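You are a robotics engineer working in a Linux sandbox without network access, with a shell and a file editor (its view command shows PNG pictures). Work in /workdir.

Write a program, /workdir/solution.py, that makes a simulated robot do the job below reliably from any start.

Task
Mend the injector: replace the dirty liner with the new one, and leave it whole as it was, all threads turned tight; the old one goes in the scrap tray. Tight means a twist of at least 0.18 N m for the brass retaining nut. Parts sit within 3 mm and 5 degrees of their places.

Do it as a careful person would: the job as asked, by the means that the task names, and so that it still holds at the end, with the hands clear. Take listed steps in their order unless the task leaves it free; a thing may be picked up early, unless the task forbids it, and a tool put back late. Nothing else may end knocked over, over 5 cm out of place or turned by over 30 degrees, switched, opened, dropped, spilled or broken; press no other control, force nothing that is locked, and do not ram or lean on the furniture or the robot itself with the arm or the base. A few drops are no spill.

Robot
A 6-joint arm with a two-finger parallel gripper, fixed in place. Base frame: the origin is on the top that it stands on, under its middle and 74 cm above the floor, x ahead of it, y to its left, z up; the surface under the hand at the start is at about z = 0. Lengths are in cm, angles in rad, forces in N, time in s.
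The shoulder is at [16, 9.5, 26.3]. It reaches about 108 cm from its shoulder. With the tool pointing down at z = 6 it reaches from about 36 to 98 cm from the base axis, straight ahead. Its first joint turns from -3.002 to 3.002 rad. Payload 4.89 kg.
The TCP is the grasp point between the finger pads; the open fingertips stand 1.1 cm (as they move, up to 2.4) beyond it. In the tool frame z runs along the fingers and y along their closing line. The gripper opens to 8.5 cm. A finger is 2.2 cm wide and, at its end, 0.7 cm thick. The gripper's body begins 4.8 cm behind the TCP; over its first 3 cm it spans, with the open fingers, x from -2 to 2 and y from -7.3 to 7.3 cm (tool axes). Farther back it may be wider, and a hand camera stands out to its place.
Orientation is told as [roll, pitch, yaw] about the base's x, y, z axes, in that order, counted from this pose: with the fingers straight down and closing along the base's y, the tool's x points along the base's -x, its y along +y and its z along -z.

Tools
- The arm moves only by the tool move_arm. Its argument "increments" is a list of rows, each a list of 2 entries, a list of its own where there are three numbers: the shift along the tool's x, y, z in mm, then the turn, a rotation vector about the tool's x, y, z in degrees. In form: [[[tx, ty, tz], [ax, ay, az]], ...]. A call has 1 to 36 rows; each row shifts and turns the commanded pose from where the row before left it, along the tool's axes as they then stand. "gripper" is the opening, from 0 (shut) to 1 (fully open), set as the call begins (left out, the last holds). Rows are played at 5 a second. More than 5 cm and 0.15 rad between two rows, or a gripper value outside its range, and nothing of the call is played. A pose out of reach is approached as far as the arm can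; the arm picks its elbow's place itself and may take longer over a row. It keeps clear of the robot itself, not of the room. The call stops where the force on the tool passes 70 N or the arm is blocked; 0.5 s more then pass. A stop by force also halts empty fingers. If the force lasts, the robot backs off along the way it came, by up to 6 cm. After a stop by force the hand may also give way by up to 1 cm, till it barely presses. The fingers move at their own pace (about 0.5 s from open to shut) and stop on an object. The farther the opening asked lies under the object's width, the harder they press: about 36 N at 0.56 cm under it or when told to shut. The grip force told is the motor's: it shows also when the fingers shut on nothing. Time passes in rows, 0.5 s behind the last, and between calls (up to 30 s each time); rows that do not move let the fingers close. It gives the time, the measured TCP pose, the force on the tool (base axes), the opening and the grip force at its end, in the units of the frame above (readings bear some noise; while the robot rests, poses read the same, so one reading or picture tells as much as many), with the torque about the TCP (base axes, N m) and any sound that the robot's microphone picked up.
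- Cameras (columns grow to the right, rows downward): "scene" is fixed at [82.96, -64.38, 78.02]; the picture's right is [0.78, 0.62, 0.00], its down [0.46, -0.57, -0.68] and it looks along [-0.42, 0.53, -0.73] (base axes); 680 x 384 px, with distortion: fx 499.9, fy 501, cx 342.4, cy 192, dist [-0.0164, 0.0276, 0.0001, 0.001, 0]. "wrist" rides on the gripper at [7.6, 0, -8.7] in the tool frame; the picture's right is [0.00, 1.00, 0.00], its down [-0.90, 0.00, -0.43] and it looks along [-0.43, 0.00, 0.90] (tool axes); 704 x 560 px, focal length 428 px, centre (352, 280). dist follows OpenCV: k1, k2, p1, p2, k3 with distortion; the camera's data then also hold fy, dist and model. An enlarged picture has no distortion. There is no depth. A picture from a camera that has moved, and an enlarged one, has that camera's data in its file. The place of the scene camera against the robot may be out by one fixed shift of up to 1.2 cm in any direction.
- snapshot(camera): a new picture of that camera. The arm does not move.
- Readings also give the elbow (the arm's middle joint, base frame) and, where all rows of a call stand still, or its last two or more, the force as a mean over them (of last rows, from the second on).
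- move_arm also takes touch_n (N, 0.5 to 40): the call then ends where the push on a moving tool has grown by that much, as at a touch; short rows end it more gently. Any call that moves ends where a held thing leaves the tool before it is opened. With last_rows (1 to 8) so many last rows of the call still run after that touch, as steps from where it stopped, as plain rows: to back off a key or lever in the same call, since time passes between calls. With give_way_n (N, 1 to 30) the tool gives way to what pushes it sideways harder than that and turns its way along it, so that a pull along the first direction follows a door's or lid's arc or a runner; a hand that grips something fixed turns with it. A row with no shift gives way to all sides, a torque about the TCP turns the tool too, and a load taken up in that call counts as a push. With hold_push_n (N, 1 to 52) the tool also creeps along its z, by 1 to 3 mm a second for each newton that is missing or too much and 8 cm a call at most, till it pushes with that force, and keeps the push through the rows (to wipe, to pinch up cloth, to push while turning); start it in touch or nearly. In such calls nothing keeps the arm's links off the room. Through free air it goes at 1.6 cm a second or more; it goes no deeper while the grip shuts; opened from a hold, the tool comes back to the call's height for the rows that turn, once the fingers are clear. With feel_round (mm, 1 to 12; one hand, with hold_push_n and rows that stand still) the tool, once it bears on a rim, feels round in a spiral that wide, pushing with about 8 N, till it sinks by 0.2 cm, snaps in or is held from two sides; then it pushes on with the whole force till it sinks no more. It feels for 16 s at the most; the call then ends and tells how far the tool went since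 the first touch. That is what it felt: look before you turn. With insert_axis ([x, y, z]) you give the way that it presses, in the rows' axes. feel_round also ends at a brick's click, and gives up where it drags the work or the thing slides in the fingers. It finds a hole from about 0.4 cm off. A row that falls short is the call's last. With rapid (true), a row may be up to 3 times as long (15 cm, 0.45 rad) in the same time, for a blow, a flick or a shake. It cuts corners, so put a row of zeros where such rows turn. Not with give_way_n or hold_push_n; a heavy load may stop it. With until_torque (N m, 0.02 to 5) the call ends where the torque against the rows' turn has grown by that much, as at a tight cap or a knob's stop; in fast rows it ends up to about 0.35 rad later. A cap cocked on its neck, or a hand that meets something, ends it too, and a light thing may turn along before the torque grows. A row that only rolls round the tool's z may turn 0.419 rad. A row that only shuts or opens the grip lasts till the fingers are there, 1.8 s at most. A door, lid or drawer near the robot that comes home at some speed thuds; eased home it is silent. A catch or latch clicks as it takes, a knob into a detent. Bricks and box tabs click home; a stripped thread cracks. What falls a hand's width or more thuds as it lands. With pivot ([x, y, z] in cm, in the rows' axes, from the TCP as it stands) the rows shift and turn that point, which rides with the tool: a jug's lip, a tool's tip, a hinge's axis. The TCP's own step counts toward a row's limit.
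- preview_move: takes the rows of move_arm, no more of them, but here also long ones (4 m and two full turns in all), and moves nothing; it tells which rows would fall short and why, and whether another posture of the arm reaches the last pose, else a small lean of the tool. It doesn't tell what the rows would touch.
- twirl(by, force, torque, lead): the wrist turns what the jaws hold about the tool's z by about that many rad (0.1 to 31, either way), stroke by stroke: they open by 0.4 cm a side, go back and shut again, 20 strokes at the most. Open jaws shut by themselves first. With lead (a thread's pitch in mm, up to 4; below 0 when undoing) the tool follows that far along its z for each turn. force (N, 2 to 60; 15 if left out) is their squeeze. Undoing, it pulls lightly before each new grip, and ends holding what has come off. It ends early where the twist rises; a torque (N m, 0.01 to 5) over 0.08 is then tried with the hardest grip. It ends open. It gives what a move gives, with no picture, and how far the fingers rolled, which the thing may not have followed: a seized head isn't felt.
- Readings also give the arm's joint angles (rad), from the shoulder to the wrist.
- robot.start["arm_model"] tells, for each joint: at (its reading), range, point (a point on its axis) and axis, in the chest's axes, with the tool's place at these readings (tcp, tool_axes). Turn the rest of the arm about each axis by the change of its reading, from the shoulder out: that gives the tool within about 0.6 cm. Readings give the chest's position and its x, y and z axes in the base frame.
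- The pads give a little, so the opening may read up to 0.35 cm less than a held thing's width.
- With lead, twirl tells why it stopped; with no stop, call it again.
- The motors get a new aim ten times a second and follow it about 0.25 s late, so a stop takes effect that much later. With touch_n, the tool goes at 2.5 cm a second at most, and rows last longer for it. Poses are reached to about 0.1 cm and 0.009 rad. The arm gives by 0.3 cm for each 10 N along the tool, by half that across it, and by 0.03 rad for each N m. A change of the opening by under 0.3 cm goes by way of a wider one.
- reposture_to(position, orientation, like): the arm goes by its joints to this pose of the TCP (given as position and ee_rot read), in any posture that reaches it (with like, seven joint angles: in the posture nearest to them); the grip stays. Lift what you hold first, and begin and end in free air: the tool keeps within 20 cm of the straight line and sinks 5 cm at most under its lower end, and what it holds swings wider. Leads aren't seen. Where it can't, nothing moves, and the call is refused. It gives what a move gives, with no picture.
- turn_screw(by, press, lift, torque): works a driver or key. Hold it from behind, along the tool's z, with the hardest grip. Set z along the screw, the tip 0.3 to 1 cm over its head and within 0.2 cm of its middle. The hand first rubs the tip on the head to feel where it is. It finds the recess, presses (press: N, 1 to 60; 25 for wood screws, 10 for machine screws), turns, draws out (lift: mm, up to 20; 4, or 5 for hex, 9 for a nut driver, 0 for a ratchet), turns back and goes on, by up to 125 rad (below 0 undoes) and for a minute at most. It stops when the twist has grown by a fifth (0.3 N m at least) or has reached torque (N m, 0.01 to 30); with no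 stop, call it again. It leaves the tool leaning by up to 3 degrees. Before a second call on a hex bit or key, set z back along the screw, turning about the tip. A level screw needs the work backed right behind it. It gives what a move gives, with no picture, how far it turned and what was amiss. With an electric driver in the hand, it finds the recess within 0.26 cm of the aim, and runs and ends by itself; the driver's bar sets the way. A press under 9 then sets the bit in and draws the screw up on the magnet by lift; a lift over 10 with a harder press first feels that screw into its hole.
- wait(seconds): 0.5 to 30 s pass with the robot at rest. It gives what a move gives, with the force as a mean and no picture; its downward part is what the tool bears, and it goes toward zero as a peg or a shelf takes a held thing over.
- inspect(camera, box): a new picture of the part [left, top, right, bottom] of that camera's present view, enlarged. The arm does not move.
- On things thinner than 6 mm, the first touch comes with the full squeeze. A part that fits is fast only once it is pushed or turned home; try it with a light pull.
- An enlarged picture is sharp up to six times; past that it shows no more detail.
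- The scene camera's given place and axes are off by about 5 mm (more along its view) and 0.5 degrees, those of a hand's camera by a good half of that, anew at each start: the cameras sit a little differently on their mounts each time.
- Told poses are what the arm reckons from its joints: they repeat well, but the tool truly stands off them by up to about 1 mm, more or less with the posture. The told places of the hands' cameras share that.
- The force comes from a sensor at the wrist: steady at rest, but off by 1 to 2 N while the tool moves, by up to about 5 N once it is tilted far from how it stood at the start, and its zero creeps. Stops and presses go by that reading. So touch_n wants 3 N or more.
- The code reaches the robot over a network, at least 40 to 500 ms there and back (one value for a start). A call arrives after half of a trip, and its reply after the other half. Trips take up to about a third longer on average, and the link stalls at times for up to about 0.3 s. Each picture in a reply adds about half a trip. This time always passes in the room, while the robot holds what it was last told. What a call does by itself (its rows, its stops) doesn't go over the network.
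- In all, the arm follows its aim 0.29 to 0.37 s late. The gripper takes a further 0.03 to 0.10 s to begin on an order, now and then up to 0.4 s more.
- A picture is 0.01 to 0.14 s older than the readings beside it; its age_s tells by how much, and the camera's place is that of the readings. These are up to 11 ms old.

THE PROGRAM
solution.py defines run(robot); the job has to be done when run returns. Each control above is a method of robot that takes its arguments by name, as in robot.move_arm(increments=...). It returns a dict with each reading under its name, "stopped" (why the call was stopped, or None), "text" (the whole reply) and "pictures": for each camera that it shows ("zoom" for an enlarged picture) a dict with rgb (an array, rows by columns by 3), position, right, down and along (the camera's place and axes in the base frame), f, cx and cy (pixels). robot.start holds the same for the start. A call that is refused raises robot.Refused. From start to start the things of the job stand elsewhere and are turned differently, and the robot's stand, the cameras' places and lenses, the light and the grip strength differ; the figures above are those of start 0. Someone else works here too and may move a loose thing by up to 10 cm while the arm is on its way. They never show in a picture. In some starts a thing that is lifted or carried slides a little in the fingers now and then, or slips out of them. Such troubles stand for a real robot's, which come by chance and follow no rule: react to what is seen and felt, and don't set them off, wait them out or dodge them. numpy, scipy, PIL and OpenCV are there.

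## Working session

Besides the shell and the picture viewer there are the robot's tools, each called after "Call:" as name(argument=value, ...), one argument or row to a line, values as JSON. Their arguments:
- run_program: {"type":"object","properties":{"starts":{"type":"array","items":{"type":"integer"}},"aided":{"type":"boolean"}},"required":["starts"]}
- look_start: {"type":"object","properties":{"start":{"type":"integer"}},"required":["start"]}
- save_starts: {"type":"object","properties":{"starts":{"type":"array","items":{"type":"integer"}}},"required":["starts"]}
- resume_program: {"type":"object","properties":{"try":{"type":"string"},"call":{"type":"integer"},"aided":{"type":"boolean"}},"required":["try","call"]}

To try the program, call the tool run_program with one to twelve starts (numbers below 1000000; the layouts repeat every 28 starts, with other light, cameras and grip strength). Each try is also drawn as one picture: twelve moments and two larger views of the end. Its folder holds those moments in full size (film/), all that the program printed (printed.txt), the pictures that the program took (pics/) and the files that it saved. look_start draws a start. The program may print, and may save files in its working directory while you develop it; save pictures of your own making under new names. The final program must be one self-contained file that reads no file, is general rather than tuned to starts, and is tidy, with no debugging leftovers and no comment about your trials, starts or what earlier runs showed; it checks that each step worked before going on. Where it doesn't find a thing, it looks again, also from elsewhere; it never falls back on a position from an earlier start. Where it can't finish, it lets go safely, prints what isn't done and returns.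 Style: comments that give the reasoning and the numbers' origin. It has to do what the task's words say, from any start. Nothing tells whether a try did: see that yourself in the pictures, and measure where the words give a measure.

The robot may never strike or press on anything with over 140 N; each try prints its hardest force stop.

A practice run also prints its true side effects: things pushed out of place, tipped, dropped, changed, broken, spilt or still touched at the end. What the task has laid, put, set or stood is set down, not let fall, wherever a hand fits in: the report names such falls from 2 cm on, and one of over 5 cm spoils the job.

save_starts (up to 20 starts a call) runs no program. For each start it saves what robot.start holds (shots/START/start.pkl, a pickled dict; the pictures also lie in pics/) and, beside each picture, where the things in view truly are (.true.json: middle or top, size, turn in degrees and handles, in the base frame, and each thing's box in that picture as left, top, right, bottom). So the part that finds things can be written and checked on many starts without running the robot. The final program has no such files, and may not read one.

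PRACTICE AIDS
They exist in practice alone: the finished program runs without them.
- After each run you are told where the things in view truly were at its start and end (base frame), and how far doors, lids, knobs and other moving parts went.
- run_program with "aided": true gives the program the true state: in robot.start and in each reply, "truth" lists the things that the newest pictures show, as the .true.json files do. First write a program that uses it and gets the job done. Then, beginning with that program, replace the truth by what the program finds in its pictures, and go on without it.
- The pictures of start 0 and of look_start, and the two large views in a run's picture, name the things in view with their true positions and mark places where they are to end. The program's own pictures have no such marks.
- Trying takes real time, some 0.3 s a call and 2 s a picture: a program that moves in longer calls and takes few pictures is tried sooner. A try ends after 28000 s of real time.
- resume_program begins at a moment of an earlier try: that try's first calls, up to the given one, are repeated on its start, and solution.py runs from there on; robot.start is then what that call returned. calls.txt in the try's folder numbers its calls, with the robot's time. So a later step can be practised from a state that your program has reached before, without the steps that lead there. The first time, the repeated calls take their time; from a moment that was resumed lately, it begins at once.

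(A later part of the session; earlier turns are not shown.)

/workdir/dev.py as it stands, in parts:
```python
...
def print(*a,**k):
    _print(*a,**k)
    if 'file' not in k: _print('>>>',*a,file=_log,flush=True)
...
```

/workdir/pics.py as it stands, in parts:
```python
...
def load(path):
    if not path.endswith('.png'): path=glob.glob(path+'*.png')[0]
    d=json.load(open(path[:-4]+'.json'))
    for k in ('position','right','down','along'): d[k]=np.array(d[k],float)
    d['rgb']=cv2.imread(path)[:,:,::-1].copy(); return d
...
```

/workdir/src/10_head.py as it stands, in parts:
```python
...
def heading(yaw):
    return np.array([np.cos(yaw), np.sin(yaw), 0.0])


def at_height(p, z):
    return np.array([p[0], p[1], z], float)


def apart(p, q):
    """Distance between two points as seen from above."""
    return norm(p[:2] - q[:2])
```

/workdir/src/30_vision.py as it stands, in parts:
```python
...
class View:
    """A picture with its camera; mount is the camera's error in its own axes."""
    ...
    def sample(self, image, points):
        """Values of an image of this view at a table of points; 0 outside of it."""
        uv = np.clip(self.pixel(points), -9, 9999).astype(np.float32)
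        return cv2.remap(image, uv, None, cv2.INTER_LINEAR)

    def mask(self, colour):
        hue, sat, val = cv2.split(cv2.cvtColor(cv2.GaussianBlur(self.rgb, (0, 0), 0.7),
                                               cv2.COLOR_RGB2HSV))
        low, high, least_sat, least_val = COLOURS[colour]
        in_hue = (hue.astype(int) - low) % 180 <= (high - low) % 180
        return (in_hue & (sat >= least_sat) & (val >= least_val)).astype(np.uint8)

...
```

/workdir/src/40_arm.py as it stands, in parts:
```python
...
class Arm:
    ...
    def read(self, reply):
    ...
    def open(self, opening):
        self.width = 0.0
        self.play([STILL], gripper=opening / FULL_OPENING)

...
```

```bash
cd /workdir && cat src/60_job.py
```

```text
# -------------------------------------------------------------------- the job

HIGH = 32.0         # TCP height that clears the leaflet
OVER_ALL = 14.0     # fingertips and parts travel above the whole injector (12.8 cm)
TIGHTEN = 0.36      # N m: twice what is asked; the stand starts to turn at about 0.6


class Job:
    def __init__(self, robot):
        self.robot = robot
        self.arm = Arm(robot)
        self.bench = None
        self.seat = None        # middle of the injector's top face
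        self.top = CAP          # what the injector shows there at present
        self.tray = None        # middle and yaw
        self.places = {}        # the loose parts' last known poses
        self.fallen = set()     # parts that have slipped since they were last seen
        self.held = None        # the part in the fingers ...
        self.grasp = None       # ... and its pose in the tool frame

    # ---- getting about

    def held_pose(self):
        return self.grasp.carried_by(self.arm.p, self.arm.axes)

    def hang(self, axes):
        """How far the hand, and what it holds, reach below the TCP."""
        depth = -lowest(axes, self.arm.gap).min()
        if self.held:
            ends = [axes @ self.grasp.at(z) for z in (0, self.held.solids[-1][2])]
            depth = max(depth, -min(end[2] for end in ends) + 0.3)
        return depth

    def travel(self, p, axes, opening=None):
        """Up, across above everything on the way, and down."""
        arm = self.arm
        way = path(arm.aim, arm.aim_axes, p, axes, step=4.0, turn=0.4)
        if apart(arm.aim, p) > 0.5 or len(path(p, arm.aim_axes, p, axes, 1.0, 0.05)) > 2:
            level = max(OVER_ALL + max(self.hang(a) for _, a in way), min(arm.aim[2], p[2]))
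            obstacles = self.bench.obstacles(p, without=self.bench.things)
            while level < HIGH and min(clearance(obstacles, at_height(q, level), a, arm.gap)
                                       for q, a in way[1:-1] or way) < 1.0:
                level += 3
            if arm.aim[2] < level - 0.2:
                arm.move(at_height(arm.aim, level))
            arm.move(at_height(p, max(level, p[2])), axes, opening=opening)
            if level <= p[2]:
                return
        arm.move(p, axes, opening=opening)

    def choose(self, options, opening, without=(), least=0.2):
        """Of some (cost, TCP, axes), the one in reach with most room for the least cost."""
        obstacles = self.bench.obstacles(options[0][1], without)
        rated = []
        for cost, p, axes in options:
            room = clearance(obstacles, p, axes, opening)
            if room >= least and abs(wrap(yaw_of(axes) - bearing(p))) < WRIST_TURN - 0.1:
                links = np.clip(link_clearance(obstacles, p, axes), -4, 3)
                swing = abs(wrap(yaw_of(axes) - bearing(p)) + self.arm.wrist)
                rated.append((min(room, 2.5) + 0.3 * links - 0.1 * swing - cost, p, axes))
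        for _, p, axes in sorted(rated, key=lambda option: -option[0])[:20]:
            if self.arm.reaches((at_height(p, max(p[2], 20.0)), axes), (p, axes)):
                return p, axes
        raise Trouble('no clear way for the hand')

    def yaws(self, p, n=12):
        """The present turn of the wrist first, then others all round."""
        return bearing(p) - self.arm.wrist + np.arange(n) * 2 * np.pi / n

    def look_from_above(self, place, aside=0.0, yaw=None):
        """A whole wrist picture of a place from a safe height; it also feeds the map."""
        options = [(0.1 * ahead, at_height(place - ahead * heading(a), HIGH), hand_axes(a))
                   for a in (self.yaws(place) if yaw is None else [yaw]) for ahead in (3, 12)]
        p, axes = self.choose(options, self.arm.gap, least=-1)
        self.travel(p + aside * axes[:, 1], axes)
        view = self.arm.snapshot()
        self.bench.add(view)
        return view

    # ---- finding things

    def survey(self):
        """Finds the injector, calibrates the wrist camera on it and maps the bench."""
        arm = self.arm
        arm.move(at_height(arm.aim, max(arm.aim[2], HIGH)))
        scene = View(self.robot.snapshot(camera='scene')['pictures']['scene'])
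        lookouts = [55 * heading(a) for a in sorted(
            np.arange(-1.8, 2.0, 0.6), key=lambda a: abs(a - np.arctan2(arm.p[1], arm.p[0])))]
        for place in [self.seat, spot_injector(scene)] + lookouts:
            if place is None:
                continue
            axes = hand_axes(bearing(place) + np.pi / 2)
            if apart(arm.aim, place) > 40:      # round the robot's own base, not over it
                arm.move(at_height(50 * unit(at_height(arm.aim + place, 0)), HIGH), axes)
            arm.move(at_height(place, HIGH), axes)
            first = arm.snapshot()
            self.seat = spot_injector(first)
            if self.seat is not None:
                break
        else:
            raise Trouble('the injector is nowhere to be seen')
        self.calibrate()
        self.bench = Bench(self.seat)
        first.remount(arm.mount)
        for view in (scene, first, arm.snapshot()):
            self.bench.add(view)
        self.note_stand()
        for view in (first, arm.snapshot(), scene):
            self.tray = self.tray or spot_tray(view)
        if self.tray:
            self.bench.note(self.tray[0], 10.5, TRAY_RIM)
        self.places[LINER] = self.search(LINER, self.seat, [first, arm.snapshot()])

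    def calibrate(self):
        """Finds the camera's mounting error (some 3 mm) from views of the cap.

        Opposite turns of the wrist show where the tool's axis runs in the picture; the
        other heights and shifts separate the camera's place from its direction.
        """
        arm = self.arm
        sightings = []
        for turn, z, ahead, aside in ((1, 24, 0, 5), (1, 16.5, 0, 0), (0, 16.5, 4, -2),
                                      (-1, 16.5, 0, 0), (-1, 22, -3, -5), (-1, HIGH, 0, 0)):
            axes = hand_axes(bearing(self.seat) + turn * np.pi / 2)
            arm.move(at_height(self.seat, z) + axes @ np.array([ahead, aside, 0]), axes)
            view = arm.zoom(self.seat + HEAD.mark * UP, 4.5)
            cap = self.standing(CAP, view, self.seat)
            if cap is None:
                raise Trouble('lost sight of the green cap')
            self.seat = cap.foot
            sightings.append((view, view.pixel(cap.at(3.7))))

        def misses(values):
            cap, sights = values[6:], []
            for view, pixel in sightings:
                view.remount(values[:6])
                sights.append((view.pixel(cap) - pixel) / view.scale(cap))
            # Weighed by what is to be expected: 0.1 mm a sighting, 3 mm and 0.3 degrees
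            # of mounting error, and 0.7 mm in the cap's height.
            return np.concatenate([np.ravel(sights) / 0.01, values[:3] / 0.3,
                                   values[3:6] / 0.005, [(cap[2] - SEAT - 3.7) / 0.07]])

        best = least_squares(misses, np.append(np.zeros(6), self.seat + 3.7 * UP))
        if np.abs(best.fun).max() > 8:
            raise Trouble('the views of the cap disagree: the stand has moved')
        arm.mount, self.seat = best.x[:6], at_height(best.x[6:], SEAT)

    def note_stand(self, moved=False):
        self.bench.note(self.seat, 10.5, PLATE, moved)
        self.bench.things['stand'] = np.vstack([post(self.seat, 2.1, PLATE, COLLAR),
                                                post(self.seat, 1.2, COLLAR, SEAT)])

    def standing(self, shape, view, foot):
        """The pose of an upright part whose height is known, if this view shows it."""
        if shape.colour:
            mark = foot + shape.mark * UP
            patches = [view.on_level(pixel, mark[2]) for pixel, area in view.blobs(shape.colour)
                       if shape.area[0] < area / view.scale(mark) ** 2 < shape.area[1]]
            if not patches:
                return None
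            foot = at_height(min(patches, key=lambda p: apart(p, foot)), foot[2])
        pose = fit(shape, [view], Pose(foot, UP), shifts(0.25, X, Y))
        return pose if pose.score > shape.sure else None

    def look_closely(self, shape, foot, yaw, opening=None):
        """Looks at an upright part from just above it, past whatever the hand holds."""
        axes = hand_axes(yaw) if np.isscalar(yaw) else yaw
        top = foot[2] + max([z for _, z in shape.rings])
        p = at_height(foot, top + 2.0 + self.hang(axes))
        if self.held:
            p -= 2.5 * unit(at_height(axes @ CAMERA, 0))
        self.travel(p, axes, opening)
        return self.standing(shape, self.arm.zoom(foot + shape.mark * UP, 5.5), foot)

    def locate_stand(self, yaw, opening=None):
        """Measures where the injector is now; the stand is loose and may have been moved."""
        for attempt in range(4):
            pose = self.look_closely(self.top, self.seat, yaw, opening)
            if pose and apart(pose.foot, self.seat) < 0.8:
                self.seat = pose.foot
                return self.note_stand()
            if pose is None:
                view = self.look_from_above(self.seat, aside=(-4, 4)[attempt % 2])
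                found = spot_injector(view)
                self.seat = spot_stand(view, self.seat) if found is None else found
            else:
                self.seat = pose.foot
            self.note_stand(moved=True)
        raise Trouble('the injector is not where it seems to be')

    def search(self, shape, near, views=None):
        """Finds a part wherever it is, by its colour in two pictures and then by its edges."""
        tried = []
        for attempt, offset in enumerate((0 * X, 0 * X, 16 * X, 16 * Y, -16 * X, -16 * Y, 0 * X)):
            if attempt or not views:
                yaw = bearing(near + offset) + (1.2, -1.2, 0)[attempt % 3]
                try:
                    views = [self.look_from_above(near + offset, aside, yaw) for aside in (-5, 5)]
                except Slipped:
                    raise
                except Trouble:
                    continue
            for place in sorted(candidates(shape, *views), key=lambda p: apart(p, near))[:4]:
                if sum(norm(place - other) < 1.5 for other in tried) < 2 and apart(place, near) < 40:
                    tried.append(place)
                    pose = self.examine(shape, place)
                    if pose:
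                        return pose
        raise Trouble(f'the {shape.name} is nowhere to be seen')

    def examine(self, shape, place):
        """The full pose of a part at a place, from enlarged pictures of two sides."""
        views = []
        for _ in range(2):
            options = [(0.15 * z, at_height(place - 3 * heading(a), z), hand_axes(a))
                       for a in self.yaws(place, 8) for z in (max(17.0, place[2] + 8), 24.0, HIGH)
                       if not views or 1.2 < abs(wrap(a - yaw_of(self.arm.axes))) < 2.4]
            self.travel(*self.choose(options, self.arm.gap, least=1.5))
            views.append(self.arm.zoom(place, 17.0 if shape.width < 1 else 8.0))
        places = candidates(shape, *views)
        if not places:
            return None
        pose = any_pose(shape, views, min(places, key=lambda p: norm(p - place)))
        return pose if pose.score > shape.sure else None

    def locate(self, shape):
        """Where a loose part is now.  One that stood is first looked for where it stood."""
        pose = self.places[shape]
        for _ in range(3):
            if shape not in self.fallen:
                options = [(0, pose.at(shape.hold), hand_axes(a)) for a in self.yaws(pose.foot)]
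                _, axes = self.choose(options, shape.width + 1.6, without=[shape.name], least=0)
                seen = self.look_closely(SPARE if shape is LINER else shape, pose.foot, axes,
                                         shape.width + 1.6)
                if seen:
                    return self.remember(shape, seen)
            pose = self.remember(shape, self.search(shape, pose.foot))
            if pose.axis[2] < 0.97 or apart(pose.foot, self.seat) < 1.0:
                return pose
            self.fallen.discard(shape)
        return pose

    def remember(self, shape, pose):
        self.places[shape] = pose
        radius, length = shape.solids[0][0], max(top for _, _, top in shape.solids)
        frame = Rotation.align_vectors([pose.axis], [UP])[0].as_matrix()
        self.bench.things[shape.name] = pose.foot + post(0 * X, radius, 0, length) @ frame.T
        return pose

    # ---- handling

    def take(self, shape, pose, p, axes):
        """Comes down to a grip from a little above it and shuts the fingers."""
        arm = self.arm
        if apart(arm.aim, p) > 1.5 or np.trace(arm.aim_axes.T @ axes) < 2.99:
            self.travel(p + 4 * UP, axes, shape.width + 1.6)
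        arm.move(p + 1.5 * UP, axes, opening=shape.width + 1.6)
        if arm.move(p, step=0.5, touch=6):
            arm.shift(3 * UP)
            raise Trouble(f'the fingers met something beside the {shape.name}')
        arm.settle(0 * X, p)
        arm.grip(shape.width, shape.name)
        self.hold(shape, pose)
        arm.ease()

    def hold(self, shape, pose):
        self.held, self.grasp = shape, pose.seen_from(self.arm.p, self.arm.axes)
        # The flat pads have centred the part and squared it to themselves.
        self.grasp.foot[1] = self.grasp.axis[1] = 0
        self.bench.things.pop(shape.name, None)
        self.fallen.discard(shape)

    def release(self):
        shape, pose = self.held, self.held_pose()
        self.held = None
        self.arm.open(shape.width + 1.6)
        return shape, pose

    def check_grasp(self):
        """Measures how the part sits between the pads, where it may have slid or turned."""
        arm, shape, pose = self.arm, self.held, self.held_pose()
        x, y, z = arm.axes.T
        length = max(top for _, _, top in shape.solids)
        view = arm.zoom(pose.at(0.6 * length), 5.0 + 0.2 * length)
        pivot = arm.p + 1.6 * z
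        for size in (1, 3):
            freedom = (shifts(0.15 * size, UP) + shifts(0.06 * size, np.cross(y, UP))
                       + shifts(0.015, y) + turns(0.02 * size, y))
            seen = fit(shape, [view], pose, freedom, pivot)
            if size == 1 or seen.score > best.score + 0.02:
                best = seen
        if best.score > 0.7 * shape.sure:
            self.grasp = best.seen_from(arm.p, arm.axes)

    def upright_axes(self, yaw):
        """Tool axes of this yaw that hold the part upright."""
        return hand_axes(yaw, np.arctan2(self.grasp.axis[0], -self.grasp.axis[2]))

    def free_spot(self, view, room=5.0):
        """Bare places, nearest to the injector first, with room for the open hand."""
        bench = self.bench
        rooms = bench.room(view.sample(view.bare(), bench.cells) > 0.5)[::3, ::3]
        cells = bench.cells[::3, ::3]
        spots = [(0.2 * apart(cell, self.seat), cell) for cell in cells[rooms > room]
                 if apart(cell, self.seat) > 11 and 42 < norm(cell) < 85]
        return sorted(spots, key=lambda spot: spot[0])

    def park(self):
        """Stands the held part on the bare top beside the stand."""
        arm, shape = self.arm, self.held
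        spot = self.parking.pop(0)
        options = [(0, spot - axes @ self.grasp.foot, axes)
                   for axes in map(self.upright_axes, self.yaws(spot))]
        p, axes = self.choose(options, shape.width + 1.6)
        self.travel(p + 4 * UP, axes)
        self.check_grasp()
        axes = self.upright_axes(yaw_of(axes))
        arm.move(spot + 1.0 * UP - axes @ self.grasp.foot, axes)
        if not arm.shift(-2.0 * UP, step=0.2, touch=4):
            raise Trouble(f'the {shape.name} met no work top')
        shape, pose = self.release()
        self.remember(shape, Pose(at_height(pose.foot, 0), UP))

    def plan_parking(self):
        view = self.look_from_above(self.seat)
        bench = self.bench
        rooms = bench.room(bench.height == 0)[::3, ::3]
        cells = bench.cells[::3, ::3]
        spots = sorted((cell for cell in cells[rooms > 6]
                        if apart(cell, self.seat) > 11 and 42 < norm(cell) < 85),
                       key=lambda cell: apart(cell, self.seat))
        self.parking = []
        for spot in spots:
            if all(apart(spot, other) > 8 for other in self.parking):
                self.parking.append(spot)

    def fit_on(self, entry, home):
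        """Lowers the held part along the injector's axis from one height of its foot to another."""
        arm, shape = self.arm, self.held
        options = [(0, at_height(self.seat, home) - axes @ self.grasp.foot, axes)
                   for axes in map(self.upright_axes, self.yaws(self.seat))]
        _, axes = self.choose(options, shape.width + 1.6, without=['stand'])
        # If a try ends on a rim, the next ones go round the aim, a chamfer's width off.
        for offset in np.vstack([np.zeros((2, 3)), ring(0.12, 0, 5), ring(0.24, 0, 7)]):
            self.locate_stand(axes)
            self.check_grasp()
            axes = self.upright_axes(yaw_of(axes))
            target = at_height(self.seat + offset, entry + 0.6)
            arm.move(target - axes @ self.grasp.foot, axes)
            arm.settle(self.grasp.foot, target)
            for push in (4, 5, 7):
                height = self.held_pose().foot[2]
                arm.shift((home - 0.5 - height) * UP, step=0.3, touch=push)
                height = self.held_pose().foot[2]
                if height < home + 0.2:
                    return
                arm.ease()
            arm.shift((entry + 1.0 - height) * UP, step=0.8)
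        raise Trouble(f'the {shape.name} does not go on')

    # ---- the steps

    def undo_nut(self):
        """Unscrews the nut in strokes of the wrist, and lifts it off over the head."""
        arm = self.arm
        yaw = bearing(self.seat) - WRIST_TURN + 0.15
        self.locate_stand(yaw, NUT.width + 1.6)
        view = arm.zoom(self.seat, 6.0)
        nut = fit(NUT_ON, [view], Pose(at_height(self.seat, NUT_TIGHT), UP),
                  shifts(0.04, X, Y) + shifts(0.3, UP))
        nut = Pose(at_height(nut.foot, np.clip(nut.foot[2], NUT_TIGHT, NUT_FREE)), UP)
        self.take(NUT, nut, nut.at(NUT.hold), hand_axes(yaw))
        for _ in range(6):
            # A pull of about 3 N frees the nut as soon as the thread ends.
            stroke = WRIST_TURN + arm.wrist
            arm.shift(0.1 * UP)
            arm.roll(-stroke, -PITCH * stroke / (2 * np.pi), step=0.3)
            height = self.held_pose().foot[2]
            if height > NUT_FREE - 0.1 and not arm.shift(0.8 * UP, step=0.15, touch=6):
                break
            self.release()
            arm.move(at_height(self.seat, height - 0.1 + NUT.hold))
            arm.roll(WRIST_TURN - arm.wrist)
            arm.grip(NUT.width, NUT.name)
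            self.hold(NUT, Pose(at_height(self.seat, height - 0.1), UP))
            arm.ease()
        else:
            raise Trouble('the nut does not come off')
        self.pull_off(SEAT + 4.0)

    def pull_off(self, clear):
        """Draws the held part straight up till its foot is over a height."""
        for _ in range(4):
            if not self.arm.shift((clear + 0.5 - self.held_pose().foot[2]) * UP, step=0.5, touch=7):
                return
            self.arm.ease()
        raise Trouble(f'the {self.held.name} sticks')

    def remove_nut(self):
        if NUT not in self.fallen:
            self.plan_parking()
            self.undo_nut()
            self.park()
        else:
            self.locate(NUT)

    def remove_head(self):
        if HEAD not in self.fallen:
            yaw = self.yaws(self.seat)[0]
            yaw = bearing(self.seat) + np.clip(-self.arm.wrist, -2, 2)
            self.top = HEAD
            self.locate_stand(yaw, HEAD.width + 1.6)
            head = Pose(self.seat, UP)
            self.take(HEAD, head, head.at(HEAD.hold), hand_axes(yaw))
            self.top = LINED
            self.pull_off(LINER_HOME + 7.85)
            self.park()
        else:
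            self.locate(HEAD)

    def scrap_liner(self):
        arm = self.arm
        if OLD_LINER in self.fallen:
            self.places[OLD_LINER] = self.search(OLD_LINER, self.places[OLD_LINER].foot)
            return
        self.find_tray()
        # Gripped with the hand leaning back, it can be laid down nearly flat.
        lean = -0.35
        options = [(0, self.seat + 0.5 * UP - axes @ np.array([0.4, 0, fingertips(0.63)]), axes)
                   for axes in (hand_axes(a, lean) for a in self.yaws(self.seat))]
        _, axes = self.choose(options, 2.2, without=['stand'])
        self.locate_stand(yaw_of(axes), 2.2)
        p = self.seat + 0.5 * UP - axes @ np.array([0.4, 0, fingertips(0.63)])
        arm.move(p + 4 * UP, axes)
        self.take(OLD_LINER, Pose(at_height(self.seat, LINER_HOME), UP), p, axes)
        self.top = BORE
        self.pull_off(SEAT)
        self.lay_in_tray()

    def find_tray(self):
        near = self.tray[0] if self.tray else self.seat
        for attempt in range(7):
            place = near + (15 * heading(attempt * 1.26) if attempt > 1 else 0)
            try:
                found = spot_tray(self.look_from_above(place, aside=4.0 * (attempt == 1)))
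            except Slipped:
                raise
            except Trouble:
                continue
            if found:
                self.bench.note(found[0], 9.0, TRAY_RIM, moved=apart(found[0], near) > 1.5)
                self.tray = found
                return
        raise Trouble('the scrap tray is nowhere to be seen')

    def lay_in_tray(self):
        arm, grasp = self.arm, self.grasp
        middle, tray_yaw = self.tray
        options = []
        for yaw in tray_yaw + np.arange(12) * np.pi / 6:
            for lean in (0.95, 0.85, 0.75):
                axes = hand_axes(yaw, lean)
                centre, foot = axes @ grasp.at(3.9), axes @ grasp.foot
                z = TRAY_FLOOR + max(0.33 - foot[2], 0.1 - lowest(axes, 0.63)[0])
                options.append((3 * (0.95 - lean) + abs(np.sin(yaw - tray_yaw)),
                                at_height(middle - centre, z), axes))
        self.bench.things['tray'] = tray_rim(*self.tray)
        saved = self.bench.height.copy()
        self.bench.height[np.linalg.norm(self.bench.cells - at_height(middle, 0), axis=2) < 9] = 0
        p, axes = self.choose(options, 2.2)
        self.bench.height = saved
        self.travel(p + 1.5 * UP, axes)
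        if not arm.shift(-2.5 * UP, step=0.2, touch=3):
            raise Trouble('the liner met no tray')
        self.release()
        arm.shift(-4 * axes[:, 2] + 2 * UP)

    def insert_liner(self):
        pose = self.locate(LINER)
        if pose.axis[2] < 0.97:
            raise Trouble('liner lies')
        self.take(LINER, pose, pose.at(LINER.hold), self.arm.aim_axes)
        self.pull_off(4.4)
        self.fit_on(SEAT, LINER_HOME)
        self.release()
        self.top = LINED
        self.locate_stand(self.arm.aim_axes)

    def refit_head(self):
        pose = self.locate(HEAD)
        if pose.axis[2] < 0.97:
            raise Trouble('head lies')
        self.take(HEAD, pose, pose.at(HEAD.hold), self.arm.aim_axes)
        self.fit_on(LINER_HOME + 7.85, SEAT)
        self.release()
        self.top = HEAD
        self.locate_stand(self.arm.aim_axes)

    def refit_nut(self):
        pose = self.locate(NUT)
        if pose.axis[2] < 0.97:
            raise Trouble('nut lies')
        self.take(NUT, pose, pose.at(NUT.hold), self.arm.aim_axes)
        self.fit_on(SEAT + 4.0, NUT_FREE)
        self.top = CAP

    def tighten(self):
        """Screws the nut down in strokes, then draws it up in small steps to the twist."""
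        arm = self.arm
        height = NUT_FREE
        for _ in range(10):
            stroke = WRIST_TURN - arm.wrist
            if stroke > 1.0:
                before = arm.wrist
                arm.shift(-0.05 * UP)
                # Fast rows overshoot a stop, so the last turn goes slowly.
                step = 0.3 if height - PITCH * stroke / (2 * np.pi) > NUT_TIGHT + 0.1 else 0.12
                if arm.roll(stroke, PITCH * stroke / (2 * np.pi), step, until_torque=0.12):
                    while arm.twist < TIGHTEN and arm.wrist < WRIST_TURN + 0.1:
                        arm.roll(0.05)
                height -= PITCH * (arm.wrist - before) / (2 * np.pi)
                if arm.twist >= TIGHTEN:
                    break
            self.release()
            arm.move(at_height(self.seat, height + NUT.hold), hand_axes(yaw_of(arm.aim_axes)))
            arm.roll(-WRIST_TURN - arm.wrist)
            arm.grip(NUT.width, NUT.name)
            self.hold(NUT, Pose(at_height(self.seat, height), UP))
            arm.ease()
        else:
            raise Trouble('the nut does not get tight')
        print(f'tight at {arm.twist} N m, foot {height:.2f}')
        self.release()
        self.locate_stand(arm.aim_axes)

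    def work(self):
        steps = [('finding the injector and the new liner', self.survey),
                 ('taking the nut off', self.remove_nut),
                 ('taking the head off', self.remove_head),
                 ('scrapping the dirty liner', self.scrap_liner),
                 ('putting the new liner in', self.insert_liner),
                 ('putting the head back', self.refit_head),
                 ('putting the nut back', self.refit_nut),
                 ('tightening the nut', self.tighten)]
        for number, (name, step) in enumerate(steps):
            for _ in range(3):
                try:
                    step()
                    break
                except Trouble as trouble:
                    print(f'{name}: {trouble}')
                    if isinstance(trouble, Slipped):
                        self.places[self.held] = self.held_pose()
                        self.fallen.add(self.held)
                        self.held = None
                    elif self.held:
                        return
            else:
                print('Not done:', ', '.join(name for name, _ in steps[number:]))
                return
        self.arm.move(at_height(self.arm.aim, 25.0))
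        print('The injector is mended.')


def tray_rim(middle, yaw):
    along, across = heading(yaw), heading(yaw + np.pi / 2)
    return np.array([at_height(middle, z) + 6.8 * a * along + 4.8 * b * across
                     for z in (1.4, TRAY_RIM) for s in np.linspace(-1, 1, 25)
                     for a, b in ((s, 1), (s, -1), (1, s), (-1, s))])


def candidates(shape, view_a, view_b):
    """Places where patches of a part's colour and size in two views are the same thing."""
    places = []
    patches_b = view_b.blobs(shape.colour)[:25]
    for pixel_a, area_a in view_a.blobs(shape.colour)[:25]:
        for pixel_b, area_b in patches_b:
            place, miss = crossing(view_a, pixel_a, view_b, pixel_b)
            sizes = area_a / view_a.scale(place) ** 2, area_b / view_b.scale(place) ** 2
            if (miss < 0.7 and -0.7 < place[2] < 14
                    and all(shape.area[0] < size < shape.area[1] for size in sizes)):
                places.append(place)
    return places


def any_pose(shape, views, mark):
    """The best fit among standing, upside down and lying in any direction."""
    axes = [UP, -UP] + [heading(a) for a in np.arange(16) * np.pi / 8]
    fits = []
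    for axis in axes:
        model = SPARE if shape is LINER and axis[2] > 0.9 else shape
        side = unit(np.cross(axis, UP if axis[2] == 0 else X))
        freedom = shifts(0.15, X, Y, UP) + turns(0.1, side, np.cross(axis, side))
        fits.append(fit(model, views, Pose(mark - shape.mark * axis, axis), freedom, seeds=1))
    return max(fits, key=lambda pose: pose.score)


def run(robot):
    Job(robot).work()
```

```bash
cd /workdir && ls runs/011_start0/pics | grep png | tr '\n' ' '; cat mont.py pics.py; nproc; free -g | head -2; python3 mont.py my/m.jpg 3 0.8 runs/011_start0/pics/{004,019,020,021,025,028}_*.png
```

```text
000_scene.png 000_wrist.png 002_scene.png 004_wrist.png 006_zoom.png 009_zoom.png 011_zoom.png 014_zoom.png 016_zoom.png 018_zoom.png 019_wrist.png 020_wrist.png 021_wrist.png 025_wrist.png 028_wrist.png 031_wrist.png 035_wrist.png 038_wrist.png 041_wrist.png 045_zoom.png 048_zoom.png 052_wrist.png 055_zoom.png 056_zoom.png 095_zoom.png 103_zoom.png 117_zoom.png 126_wrist.png 131_zoom.png 155_zoom.png 160_wrist.png 164_wrist.png 167_zoom.png 170_zoom.png 175_zoom.png 184_zoom.png 189_wrist.png 192_wrist.png 195_zoom.png 198_zoom.png 203_zoom.png import sys,cv2,numpy as np
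# usage: mont.py out cols scale files...
out,cols,sc=sys.argv[1],int(sys.argv[2]),float(sys.argv[3])
ims=[]
for f in sys.argv[4:]:
    im=cv2.imread(f); im=cv2.resize(im,None,fx=sc,fy=sc,interpolation=cv2.INTER_AREA)
    p=f.split('/')
    cv2.putText(im,(p[-3][:14]+' ' if len(p)>3 else '')+p[-1][:-4],(4,14),0,.45,(0,0,255),1); ims.append(im)
h=max(i.shape[0] for i in ims); w=max(i.shape[1] for i in ims)
ims=[cv2.copyMakeBorder(i,0,h-i.shape[0],0,w-i.shape[1],0) for i in ims]
while len(ims)%cols: ims.append(ims[0]*0)
cv2.imwrite(out,np.vstack([np.hstack(ims[i:i+cols]) for i in range(0,len(ims),cols)]))
import json,cv2,numpy as np,glob
def load(path):
    if not path.endswith('.png'): path=glob.glob(path+'*.png')[0]
    d=json.load(open(path[:-4]+'.json'))
    for k in ('position','right','down','along'): d[k]=np.array(d[k],float)
    d['rgb']=cv2.imread(path)[:,:,::-1].copy(); return d
def rect(p,c,z,half,res):
    g=np.arange(-half,half,res); X,Y=np.meshgrid(c[0]+g,c[1]-g)
    d=np.stack([X,Y,X*0+z],-1)-p['position']; w=d@p['along']
    return cv2.remap(p['rgb'],(p['cx']+p['f']*(d@p['right'])/w).astype('f4'),(p['cy']+p['f']*(d@p['down'])/w).astype('f4'),1)
2
               total        used        free      shared  buff/cache   available
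Mem:               3           0           3           0           0           3
```

View /workdir/my/m.jpg

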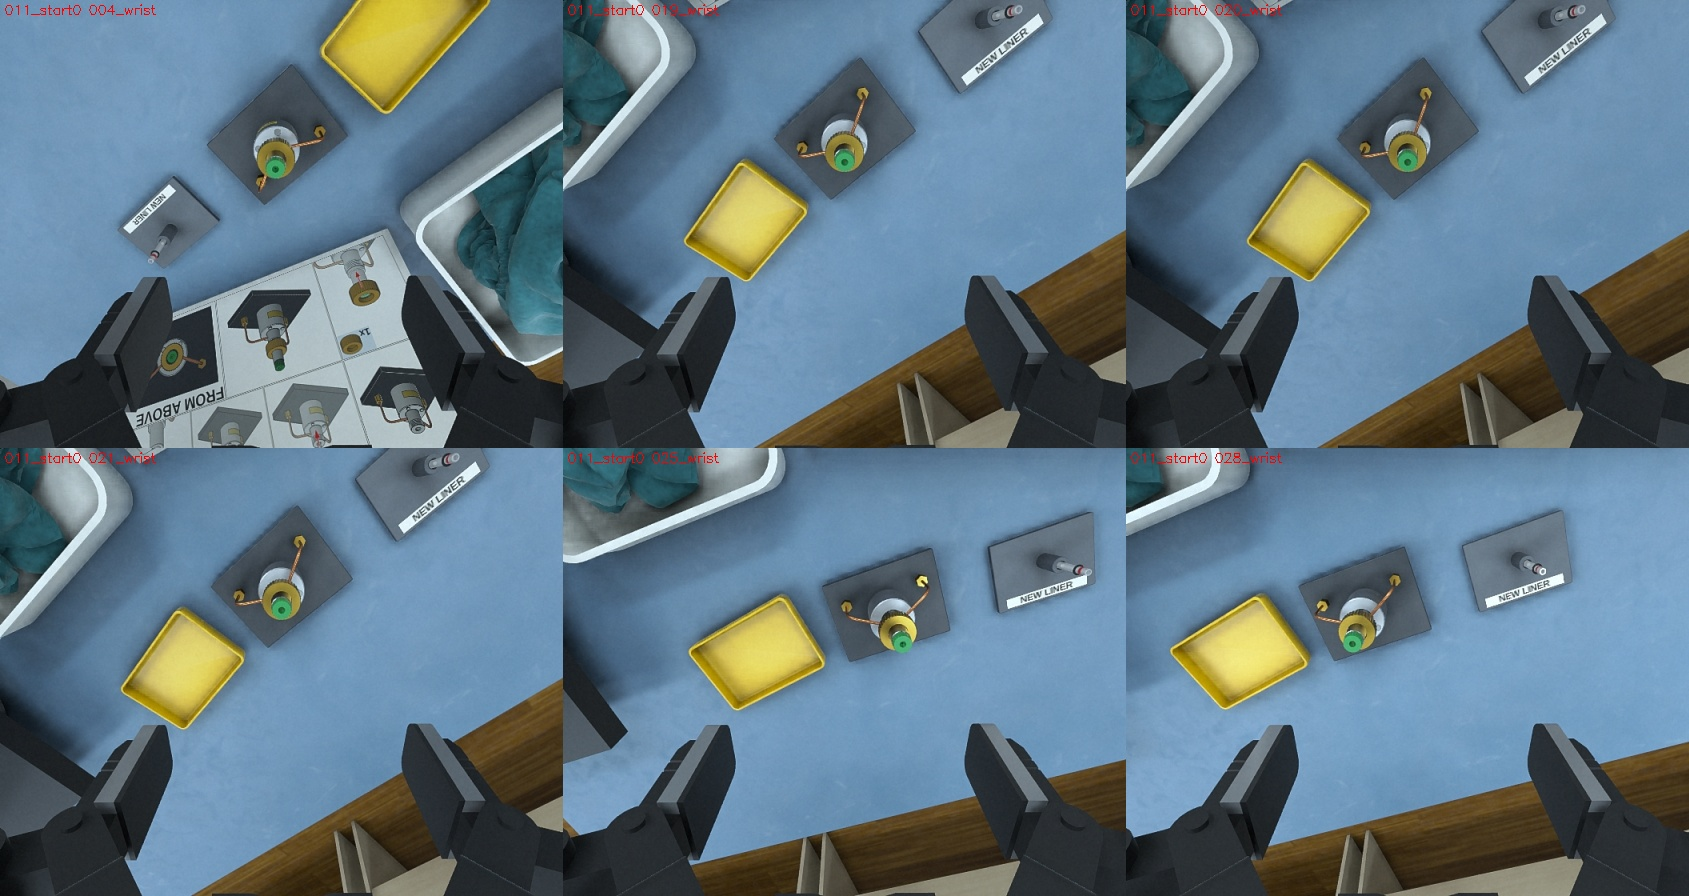

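```bash
cd /workdir && python3 - <<'E'
import json,glob,numpy as np
for s in (0,3,4,13):
    f=sorted(glob.glob(f'shots/{s}/**/*scene.true.json',recursive=True)) or sorted(glob.glob(f'shots/{s}/*scene*.true.json'))
    d=json.load(open(f[0])); d=d if isinstance(d,list) else d.get('things',d)
    print(s,f[0])
    for t in d:
        if s==0 or any(k in t['name'] for k in ('board','stand','new','tray')): print('  ',{k:v for k,v in t.items() if k not in('box',)})
E
cat t3.py | head -30; cat xlib.py | head -60
```

```text
0 shots/0/pics/000_scene.true.json
   {'name': 'new liner', 'centre': [67.0, -19.4, 4.9], 'size': [1.0, 1.0, 7.8], 'yaw': 0.0, 'tilt': 0, 'foot_top_z': [1.0, 8.9]}
   {'name': 'septum head', 'centre': [49.0, -19.0, 10.6], 'size': [2.3, 2.3, 3.6], 'yaw': 0.0, 'tilt': 0, 'foot_top_z': [8.8, 12.4]}
   {'name': 'green septum cap', 'centre': [49.0, -19.0, 12.3], 'size': [1.7, 1.7, 1.0], 'yaw': 0.0, 'tilt': 0, 'foot_top_z': [11.8, 12.8]}
   {'name': 'brass retaining nut', 'centre': [49.0, -19.0, 9.1], 'size': [3.6, 3.6, 1.6], 'yaw': 0.0, 'tilt': 0, 'foot_top_z': [8.3, 9.9]}
   {'name': 'inj scrap', 'top': [32.1, -19.4, 0.4], 'size': [13.4, 9.4], 'yaw': 10.0}
   {'name': 'injector stand', 'centre': [49.0, -19.0, 4.4], 'size': [13.0, 10.0, 8.8], 'yaw': 0.0, 'tilt': 0, 'foot_top_z': [0.0, 8.8]}
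   {'name': 'scrap tray', 'centre': [32.1, -19.4, 1.2], 'size': [14.0, 10.0, 2.4], 'yaw': 10.0, 'tilt': 0, 'foot_top_z': [0.0, 2.4]}
   {'name': 'liner board', 'centre': [67.0, -20.0, 2.2], 'size': [11.0, 8.0, 4.4], 'yaw': 0.0, 'tilt': 0, 'foot_top_z': [0.0, 4.4]}
   {'name': 'injector leaflet', 'centre': [68.6, 2.7, 13.3], 'size': [42.0, 19.3, 26.5], 'yaw': -16.0, 'tilt': 0, 'foot_top_z': [0.0, 26.5]}
   {'name': 'teal t-shirt', 'centre': [30.9, 10.8, 5.4], 'corners': [[34.4, -0.2, 2.0], [38.8, 20.2, 6.9], [23.2, 22.3, 1.7], [23.9, 0.9, 1.6]], 'top_z': 15.1, 'own_corners': [[22.7, 13.8, 0.6], [26.1, 12.0, 0.5], [23.2, 6.0, 3.0], [23.5, 6.1, 0.5]], 'lies_open': 0.11, 'neck': [33.4, 11.2, 9.6]}
   {'name': 'white laundry tub', 'centre': [32.0, 11.0, 3.8], 'size': [23.0, 28.0, 7.5], 'yaw': 0.0, 'tilt': 0, 'foot_top_z': [0.0, 7.5]}
3 shots/3/pics/000_scene.true.json
   {'name': 'new liner', 'centre': [24.4, 62.0, 4.9], 'size': [1.0, 1.0, 7.8], 'yaw': 90.0, 'tilt': 0, 'foot_top_z': [1.0, 8.9]}
4 shots/4/pics/000_scene.true.json
   {'name': 'new liner', 'centre': [32.4, -20.7, 4.9], 'size': [1.0, 1.0, 7.8], 'yaw': -160.0, 'tilt': 0, 'foot_top_z': [1.0, 8.9]}
   {'name': 'liner board', 'centre': [32.2, -20.2, 2.2], 'size': [11.0, 8.0, 4.4], 'yaw': -160.0, 'tilt': 0, 'foot_top_z': [0.0, 4.4]}
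   {'name': 'injector stand', 'centre': [51.0, -21.0, 4.4], 'size': [13.0, 10.0, 8.8], 'yaw': 180.0, 'tilt': 0, 'foot_top_z': [0.0, 8.8]}
13 shots/13/pics/000_scene.true.json
   {'name': 'new liner', 'centre': [35.2, -20.9, 4.9], 'size': [1.0, 1.0, 7.8], 'yaw': 177.0, 'tilt': 0, 'foot_top_z': [1.0, 8.9]}
   {'name': 'injector stand', 'centre': [51.0, -21.0, 4.4], 'size': [13.0, 10.0, 8.8], 'yaw': 180.0, 'tilt': 0, 'foot_top_z': [0.0, 8.8]}
import pickle,json,os
exec(''.join(open(f).read() for f in ('src/10_head.py','src/20_shapes.py','src/30_vision.py')))
np.set_printoptions(precision=2,suppress=True)
def table_mask(view):
    logs=np.log(cv2.GaussianBlur(view.rgb,(0,0),1.2).astype(np.float32)+4)
    tint=np.dstack([logs[...,2]-logs[...,0],logs[...,1]-(logs[...,0]+logs[...,2])/2])
    blue=(tint[...,0]>0.25)&(tint[...,0]<0.9)&(np.abs(tint[...,1])<0.15)&(logs[...,2]>np.log(70))
    typ=np.median(tint[blue],axis=0); lv=np.median(logs[...,1][blue])
    return (np.abs(tint[...,0]-typ[0])<0.3*typ[0]+0.0)&(np.abs(tint[...,1]-typ[1])<0.07)&(logs[...,1]>lv-0.7),typ,lv
ims=[]
for s in sorted(int(s) for s in os.listdir('shots')):
    d=pickle.load(open(f'shots/{s}/start.pkl','rb'))
    th={t['name']:t for c in ('scene','wrist') for t in json.load(open(f'shots/{s}/pics/000_{c}.true.json'))['things']}
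    v=View(d['pictures']['scene']); cap=np.array(th['green septum cap']['centre'])
    brass=v.mask('brass').astype(np.float32); out=[]
    for uv,a in v.blobs('green'):
        p=v.on_level(uv,12.4); size=a/v.scale(p)**2
        ring=np.array([[at_height(p,z)+1.5*heading(t) for t in np.arange(0,6.28,.3)] for z in (9.2,9.9)])
        b=v.sample(brass,ring).mean()
        wide=np.array([[at_height(p,1)+4.2*heading(t) for t in np.arange(0,6.28,.2)]])
        g=v.sample(v.rgb,wide).min(-1).mean()
        if size>.5: out.append((round(apart(p,cap),1),round(size,1),round(float(b),2),int(g)))
    m,typ,lv=table_mask(View(d['pictures']['wrist'])); m2,typ2,_=table_mask(v)
    print(s,[tuple(map(float,o)) for o in out if o[2]>0.03 or o[0]<3],typ,typ2)
    if s in (0,4,9,13,19,24):
        w=d['pictures']['wrist']['rgb'].copy(); w[m]=w[m]//2+np.array([127,0,127],np.uint8); w2=v.rgb.copy(); w2[m2]=w2[m2]//2+np.array([127,0,127],np.uint8)
        ims.append(np.vstack([cv2.resize(w,(340,270)),cv2.resize(w2,(340,192))]))
cv2.imwrite('my/m.jpg',np.hstack(ims)[:,:,::-1])
import numpy as np, cv2, pickle
from scipy.spatial.transform import Rotation as Rot
R0=np.diag([-1.,1.,-1.])
def down(yaw): return Rot.from_euler('z',yaw).as_matrix()@R0
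class Arm:
    def __init__(s,robot):
        s.robot=robot; s.take(robot.start)
    def take(s,r):
        s.r=r; s.p=np.array(r['position'],float); s.R=Rot.from_euler('xyz',r['ee_rot']).as_matrix()@R0
        return r
    def show(s,tag=''):
        r=s.r
        print(tag,'t',r['time_s'],'p',r['position'],'rot',r['ee_rot'],'F',r.get('mean force',r['contact_force']),'T',r['wrist_torque'],'gap',r['finger_gap'],'gf',r['grasp_force'],'STOP' if r['stopped'] else '',(r['stopped'] or '')[:70])
        ex=[l for l in r['text'].split('\n') if l.split(':')[0] not in ('time_s','position','ee_rot','contact_force','mean force','wrist_torque','finger_gap','grasp_force','joint angles','elbow','chest position','chest axes',"joints allow a turn about the tool's z of")]
        ex=[l for l in ex if l!=r['stopped'] and not l.startswith('stopped')]
        if ex: print('     ',ex)
    def rows(s,p,R,step=4.,turn=.13,p0=None,Rs=None):
        p0=s.p if p0 is None else p0; Rs=s.R if Rs is None else Rs
        rv=Rot.from_matrix(Rs.T@R).as_rotvec(); d=np.array(p)-p0
        n=max(1,int(np.ceil(max(np.linalg.norm(d)/step,np.linalg.norm(rv)/turn))))
        out=[];Rk=Rs
        for i in range(n):
            out.append([(Rk.T@d*10/n).tolist(),np.degrees(rv/n).tolist()]); Rk=Rk@Rot.from_rotvec(rv/n).as_matrix()
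        return out
    def go(s,p,R=None,step=4.,tag='',**kw):
        R=s.R if R is None else R
        rows=s.rows(p,R,step)
        for i in range(0,len(rows),36):
            s.take(s.robot.move_arm(increments=rows[i:i+36],**kw))
        s.show(f'go {tag} {np.round(p,2)}'); return s.r
    def still(s,n=2,tag='still',**kw):
        s.take(s.robot.move_arm(increments=[[[0,0,0],[0,0,0]]]*n,**kw)); s.show(tag); return s.r
    def grip(s,cm,n=3): return s.still(n,f'grip {cm}',gripper=cm/8.5)
    def cam(s):
        pos=s.p+s.R@np.array([7.6,0,-8.7])
        return dict(position=pos,right=s.R@np.array([0,1.,0]),down=s.R@np.array([-.902,0,-.431]),along=s.R@np.array([-.431,0,.902]),f=427.7,cx=352.,cy=280.)
    def zoom(s,P,size,camera='wrist'):
        c=s.cam() if camera=='wrist' else s.robot.start['pictures'].get('scene') or s.scene
        W,H=(704,560) if camera=='wrist' else (680,384)
        u,v,z=proj(c,P); h=max(size*c['f']/z/2,H/12); w=h*W/H
        u=np.clip(u,w,W-w); v=np.clip(v,h,H-h)
        return s.robot.inspect(camera=camera,box=[int(u-w),int(v-h),int(u+w),int(v+h)])['pictures']['zoom']
def proj(c,P):
    d=np.array(P)-c['position']; z=d@c['along']
    return c['cx']+c['f']*(d@c['right'])/z,c['cy']+c['f']*(d@c['down'])/z,z
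def truth(r,name):
    t=r['truth']
    t=t['things'] if isinstance(t,dict) else t
    for x in t:
        if x['name']==name: return x
def tr(robot,*names):
    r=robot.snapshot(camera='wrist')
    for n in names:
        t=truth(r,n); print('   TRUE',n,t and (t['centre'],t.get('yaw'),t.get('tilt')))
    return r
```

```bash
cd /workdir && python3 mont.py my/m.jpg 4 0.6 runs/011_start0/pics/{055,056,095,103,117,131,155}_*.png runs/011_start4/pics/$(ls runs/011_start4/pics | grep zoom.png | sed -n 8p)
```

```text
(no output)
```

View /workdir/my/m.jpg

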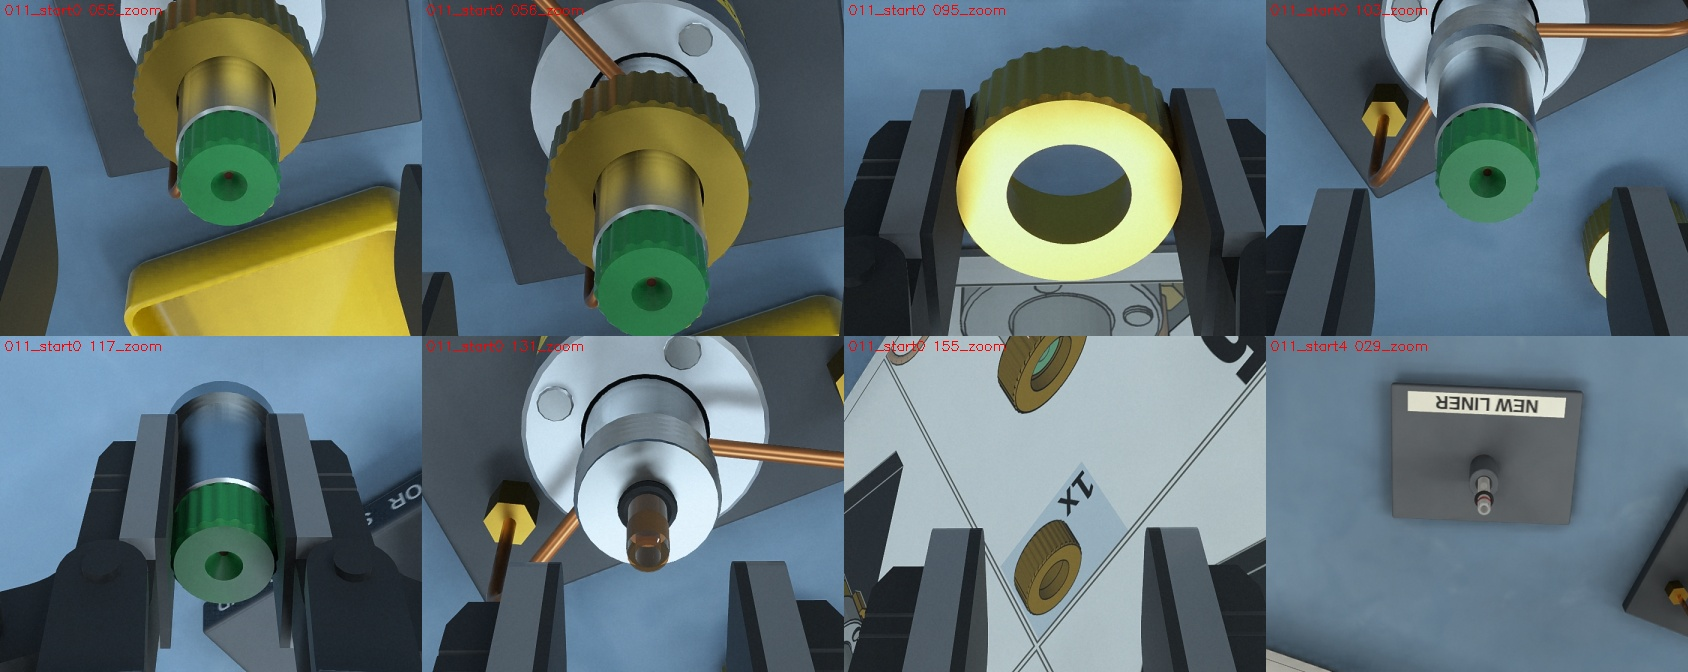

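```bash
cd /workdir && cat > t4.py <<'E'
import pickle,json,os,time,sys
exec(''.join(open(f).read() for f in ('src/10_head.py','src/20_shapes.py','src/30_vision.py')))
from pics import load
np.set_printoptions(precision=2,suppress=True)
def spot(view,L,W,H,colour,near):
    steps=np.arange(-36,36,0.3)
    cells=at_height(near,0.7*H)+steps[:,None,None]*X+steps[:,None]*Y
    bare=view.bare(); yellow=view.mask('yellow').astype(np.float32)
    own=view.sample(yellow if colour=='yellow' else (1-bare)*(1-yellow),cells); bare=view.sample(bare,cells)
    o=np.arange(-32,33)*0.3; grid=o[:,None,None]*X+o[:,None]*Y
    best=(0,None,None)
    for yaw in np.arange(36)*np.pi/36:
        out=np.maximum(abs(grid@heading(yaw))-L/2,abs(grid@heading(yaw+np.pi/2))-W/2)
        inner=(out<-.3)&(out>-1.2); outer=(out>.5)&(out<1.4)
        s=cv2.filter2D(own,-1,inner/inner.sum(),borderType=0)*cv2.filter2D(bare,-1,outer/outer.sum(),borderType=0)
        if s.max()>best[0]: best=(s.max(),cells.reshape(-1,3)[s.argmax()],yaw)
    return best
S={'injector stand':(13,10,1.2,'grey'),'liner board':(11,8,1.0,'grey'),'scrap tray':(14,10,2.4,'yellow')}
t0=time.time()
for s in sorted(int(s) for s in os.listdir('shots'))[:30]:
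    d=pickle.load(open(f'shots/{s}/start.pkl','rb'))
    th={t['name']:t for c in ('scene','wrist') for t in json.load(open(f'shots/{s}/pics/000_{c}.true.json'))['things']}
    near=np.array(th['green septum cap']['centre']); row=f'{s:2d}'
    for c in ('scene','wrist'):
        v=View(d['pictures'][c])
        for n,a in S.items():
            sc,p,yaw=spot(v,*a,near)
            if n in th and p is not None: row+=f' | {sc:.2f} {apart(p,np.array(th[n]["centre"])):4.1f} {abs((np.degrees(yaw)-th[n]["yaw"]+90)%180-90):2.0f}'
            else: row+=f' | {sc:.2f}    ?   '
        row+=' |'
    print(row)
print(time.time()-t0)
E
python3 t4.py
```

```text
 0 | 0.78  0.9  0 | 0.97  0.6  0 | 0.54  1.7  0 | | 0.99  0.3  0 | 0.98  0.6  0 | 0.36  6.4 10 |
 1 | 0.81  0.8  5 | 1.00    ?    | 0.49  0.1  1 | | 0.78  0.4  0 | 0.74    ?    | 0.92  0.4  1 |
 2 | 0.90    ?    | 0.99    ?    | 0.48  2.9  1 | | 0.54    ?    | 0.87    ?    | 0.77  0.7  1 |
 3 | 0.87    ?    | 1.00    ?    | 0.50    ?    | | 0.80    ?    | 0.73    ?    | 0.23    ?    |
 4 | 0.79  0.4  0 | 0.96  0.7  0 | 0.57    ?    | | 0.88  0.6  0 | 1.00  0.4  0 | 0.64    ?    |
 5 | 0.89  0.7  0 | 0.99  0.3  5 | 0.67  0.2  1 | | 0.57 16.6 85 | 1.00  0.3  0 | 0.11 54.9 31 |
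 6 | 0.78  1.9  0 | 0.96  1.6  3 | 0.53  0.7  0 | | 0.90  0.6  0 | 0.97  0.5  2 | 0.19  9.8 85 |
 7 | 0.85  1.6  0 | 0.97    ?    | 0.49  3.6  1 | | 0.64  0.9  5 | 0.69    ?    | 0.44  0.8  1 |
 8 | 0.84    ?    | 1.00    ?    | 0.50  2.6  1 | | 0.56    ?    | 0.74    ?    | 0.76  0.3  1 |
 9 | 0.81  0.4  0 | 0.97    ?    | 0.62  0.8  1 | | 0.96  0.4  0 | 0.97    ?    | 0.91  0.3  1 |
10 | 0.86  1.1  0 | 0.96    ?    | 0.60  0.7  0 | | 0.79  0.3  0 | 0.79    ?    | 0.92  0.3  0 |
11 | 0.86  1.2  0 | 1.00    ?    | 0.69    ?    | | 0.77  0.8  0 | 0.98    ?    | 0.07    ?    |
12 | 0.88    ?    | 0.90  2.8  6 | 0.54    ?    | | 0.76    ?    | 0.97  0.2  4 | 0.30    ?    |
13 | 0.84  0.9  0 | 1.00    ?    | 0.34    ?    | | 0.82  0.6  0 | 0.59    ?    | 0.72    ?    |
14 | 0.88    ?    | 0.87    ?    | 0.55    ?    | | 0.54    ?    | 0.55    ?    | 0.01    ?    |
15 | 0.86  1.7  0 | 1.00  1.7  2 | 0.51    ?    | | 0.89  0.3  0 | 0.68  0.7  2 | 0.11    ?    |
16 | 0.80  1.7  0 | 0.97  1.4  2 | 0.64    ?    | | 0.75  0.7  0 | 1.00  0.5  2 | 0.69    ?    |
17 | 0.86    ?    | 1.00    ?    | 0.65    ?    | | 0.65    ?    | 0.65    ?    | 0.75    ?    |
18 | 0.81    ?    | 0.97    ?    | 0.37  3.4  0 | | 0.62    ?    | 0.67    ?    | 0.84  0.7  0 |
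19 | 0.87    ?    | 1.00    ?    | 0.65  1.5  1 | | 0.77    ?    | 0.75    ?    | 0.80  0.3  1 |
20 | 0.79    ?    | 0.98    ?    | 0.59    ?    | | 0.55    ?    | 0.85    ?    | 0.08    ?    |
21 | 0.85  1.1  0 | 0.93    ?    | 0.62    ?    | | 0.83  0.7  0 | 0.71    ?    | 0.51    ?    |
22 | 0.88  0.7  0 | 0.93  0.6  1 | 0.54  1.6  3 | | 0.91  0.4  0 | 0.80  0.3  4 | 0.10 28.8 73 |
23 | 0.90  1.5  0 | 1.00  1.4  1 | 0.53  2.6  5 | | 1.00  0.3  0 | 1.00  0.5  1 | 0.15 56.8 15 |
24 | 0.86  0.6  0 | 0.80    ?    | 0.73  1.6  1 | | 0.83  0.3  0 | 0.74    ?    | 0.74  0.6  1 |
25 | 0.87  1.1  0 | 0.97  0.8  0 | 0.66  1.2  0 | | 0.58 15.9 75 | 1.00  0.4  0 | 0.19 50.4 25 |
26 | 0.74  0.4  0 | 0.97  0.5  2 | 0.52  2.6  5 | | 0.85  0.0  0 | 1.00  0.4  2 | 0.11 12.7 20 |
27 | 0.75  2.8  0 | 0.95  2.9  3 | 0.55    ?    | | 0.97  0.4  0 | 0.76  0.4  2 | 0.80    ?    |
28 | 0.81  1.8  0 | 0.98  1.9  0 | 0.56  0.8  0 | | 1.00  0.3  0 | 0.98  0.1  0 | 0.25 11.2 10 |
29 | 0.86    ?    | 0.99    ?    | 0.49  1.4  1 | | 0.69    ?    | 0.97    ?    | 0.94  0.1  1 |
31.741939067840576
```

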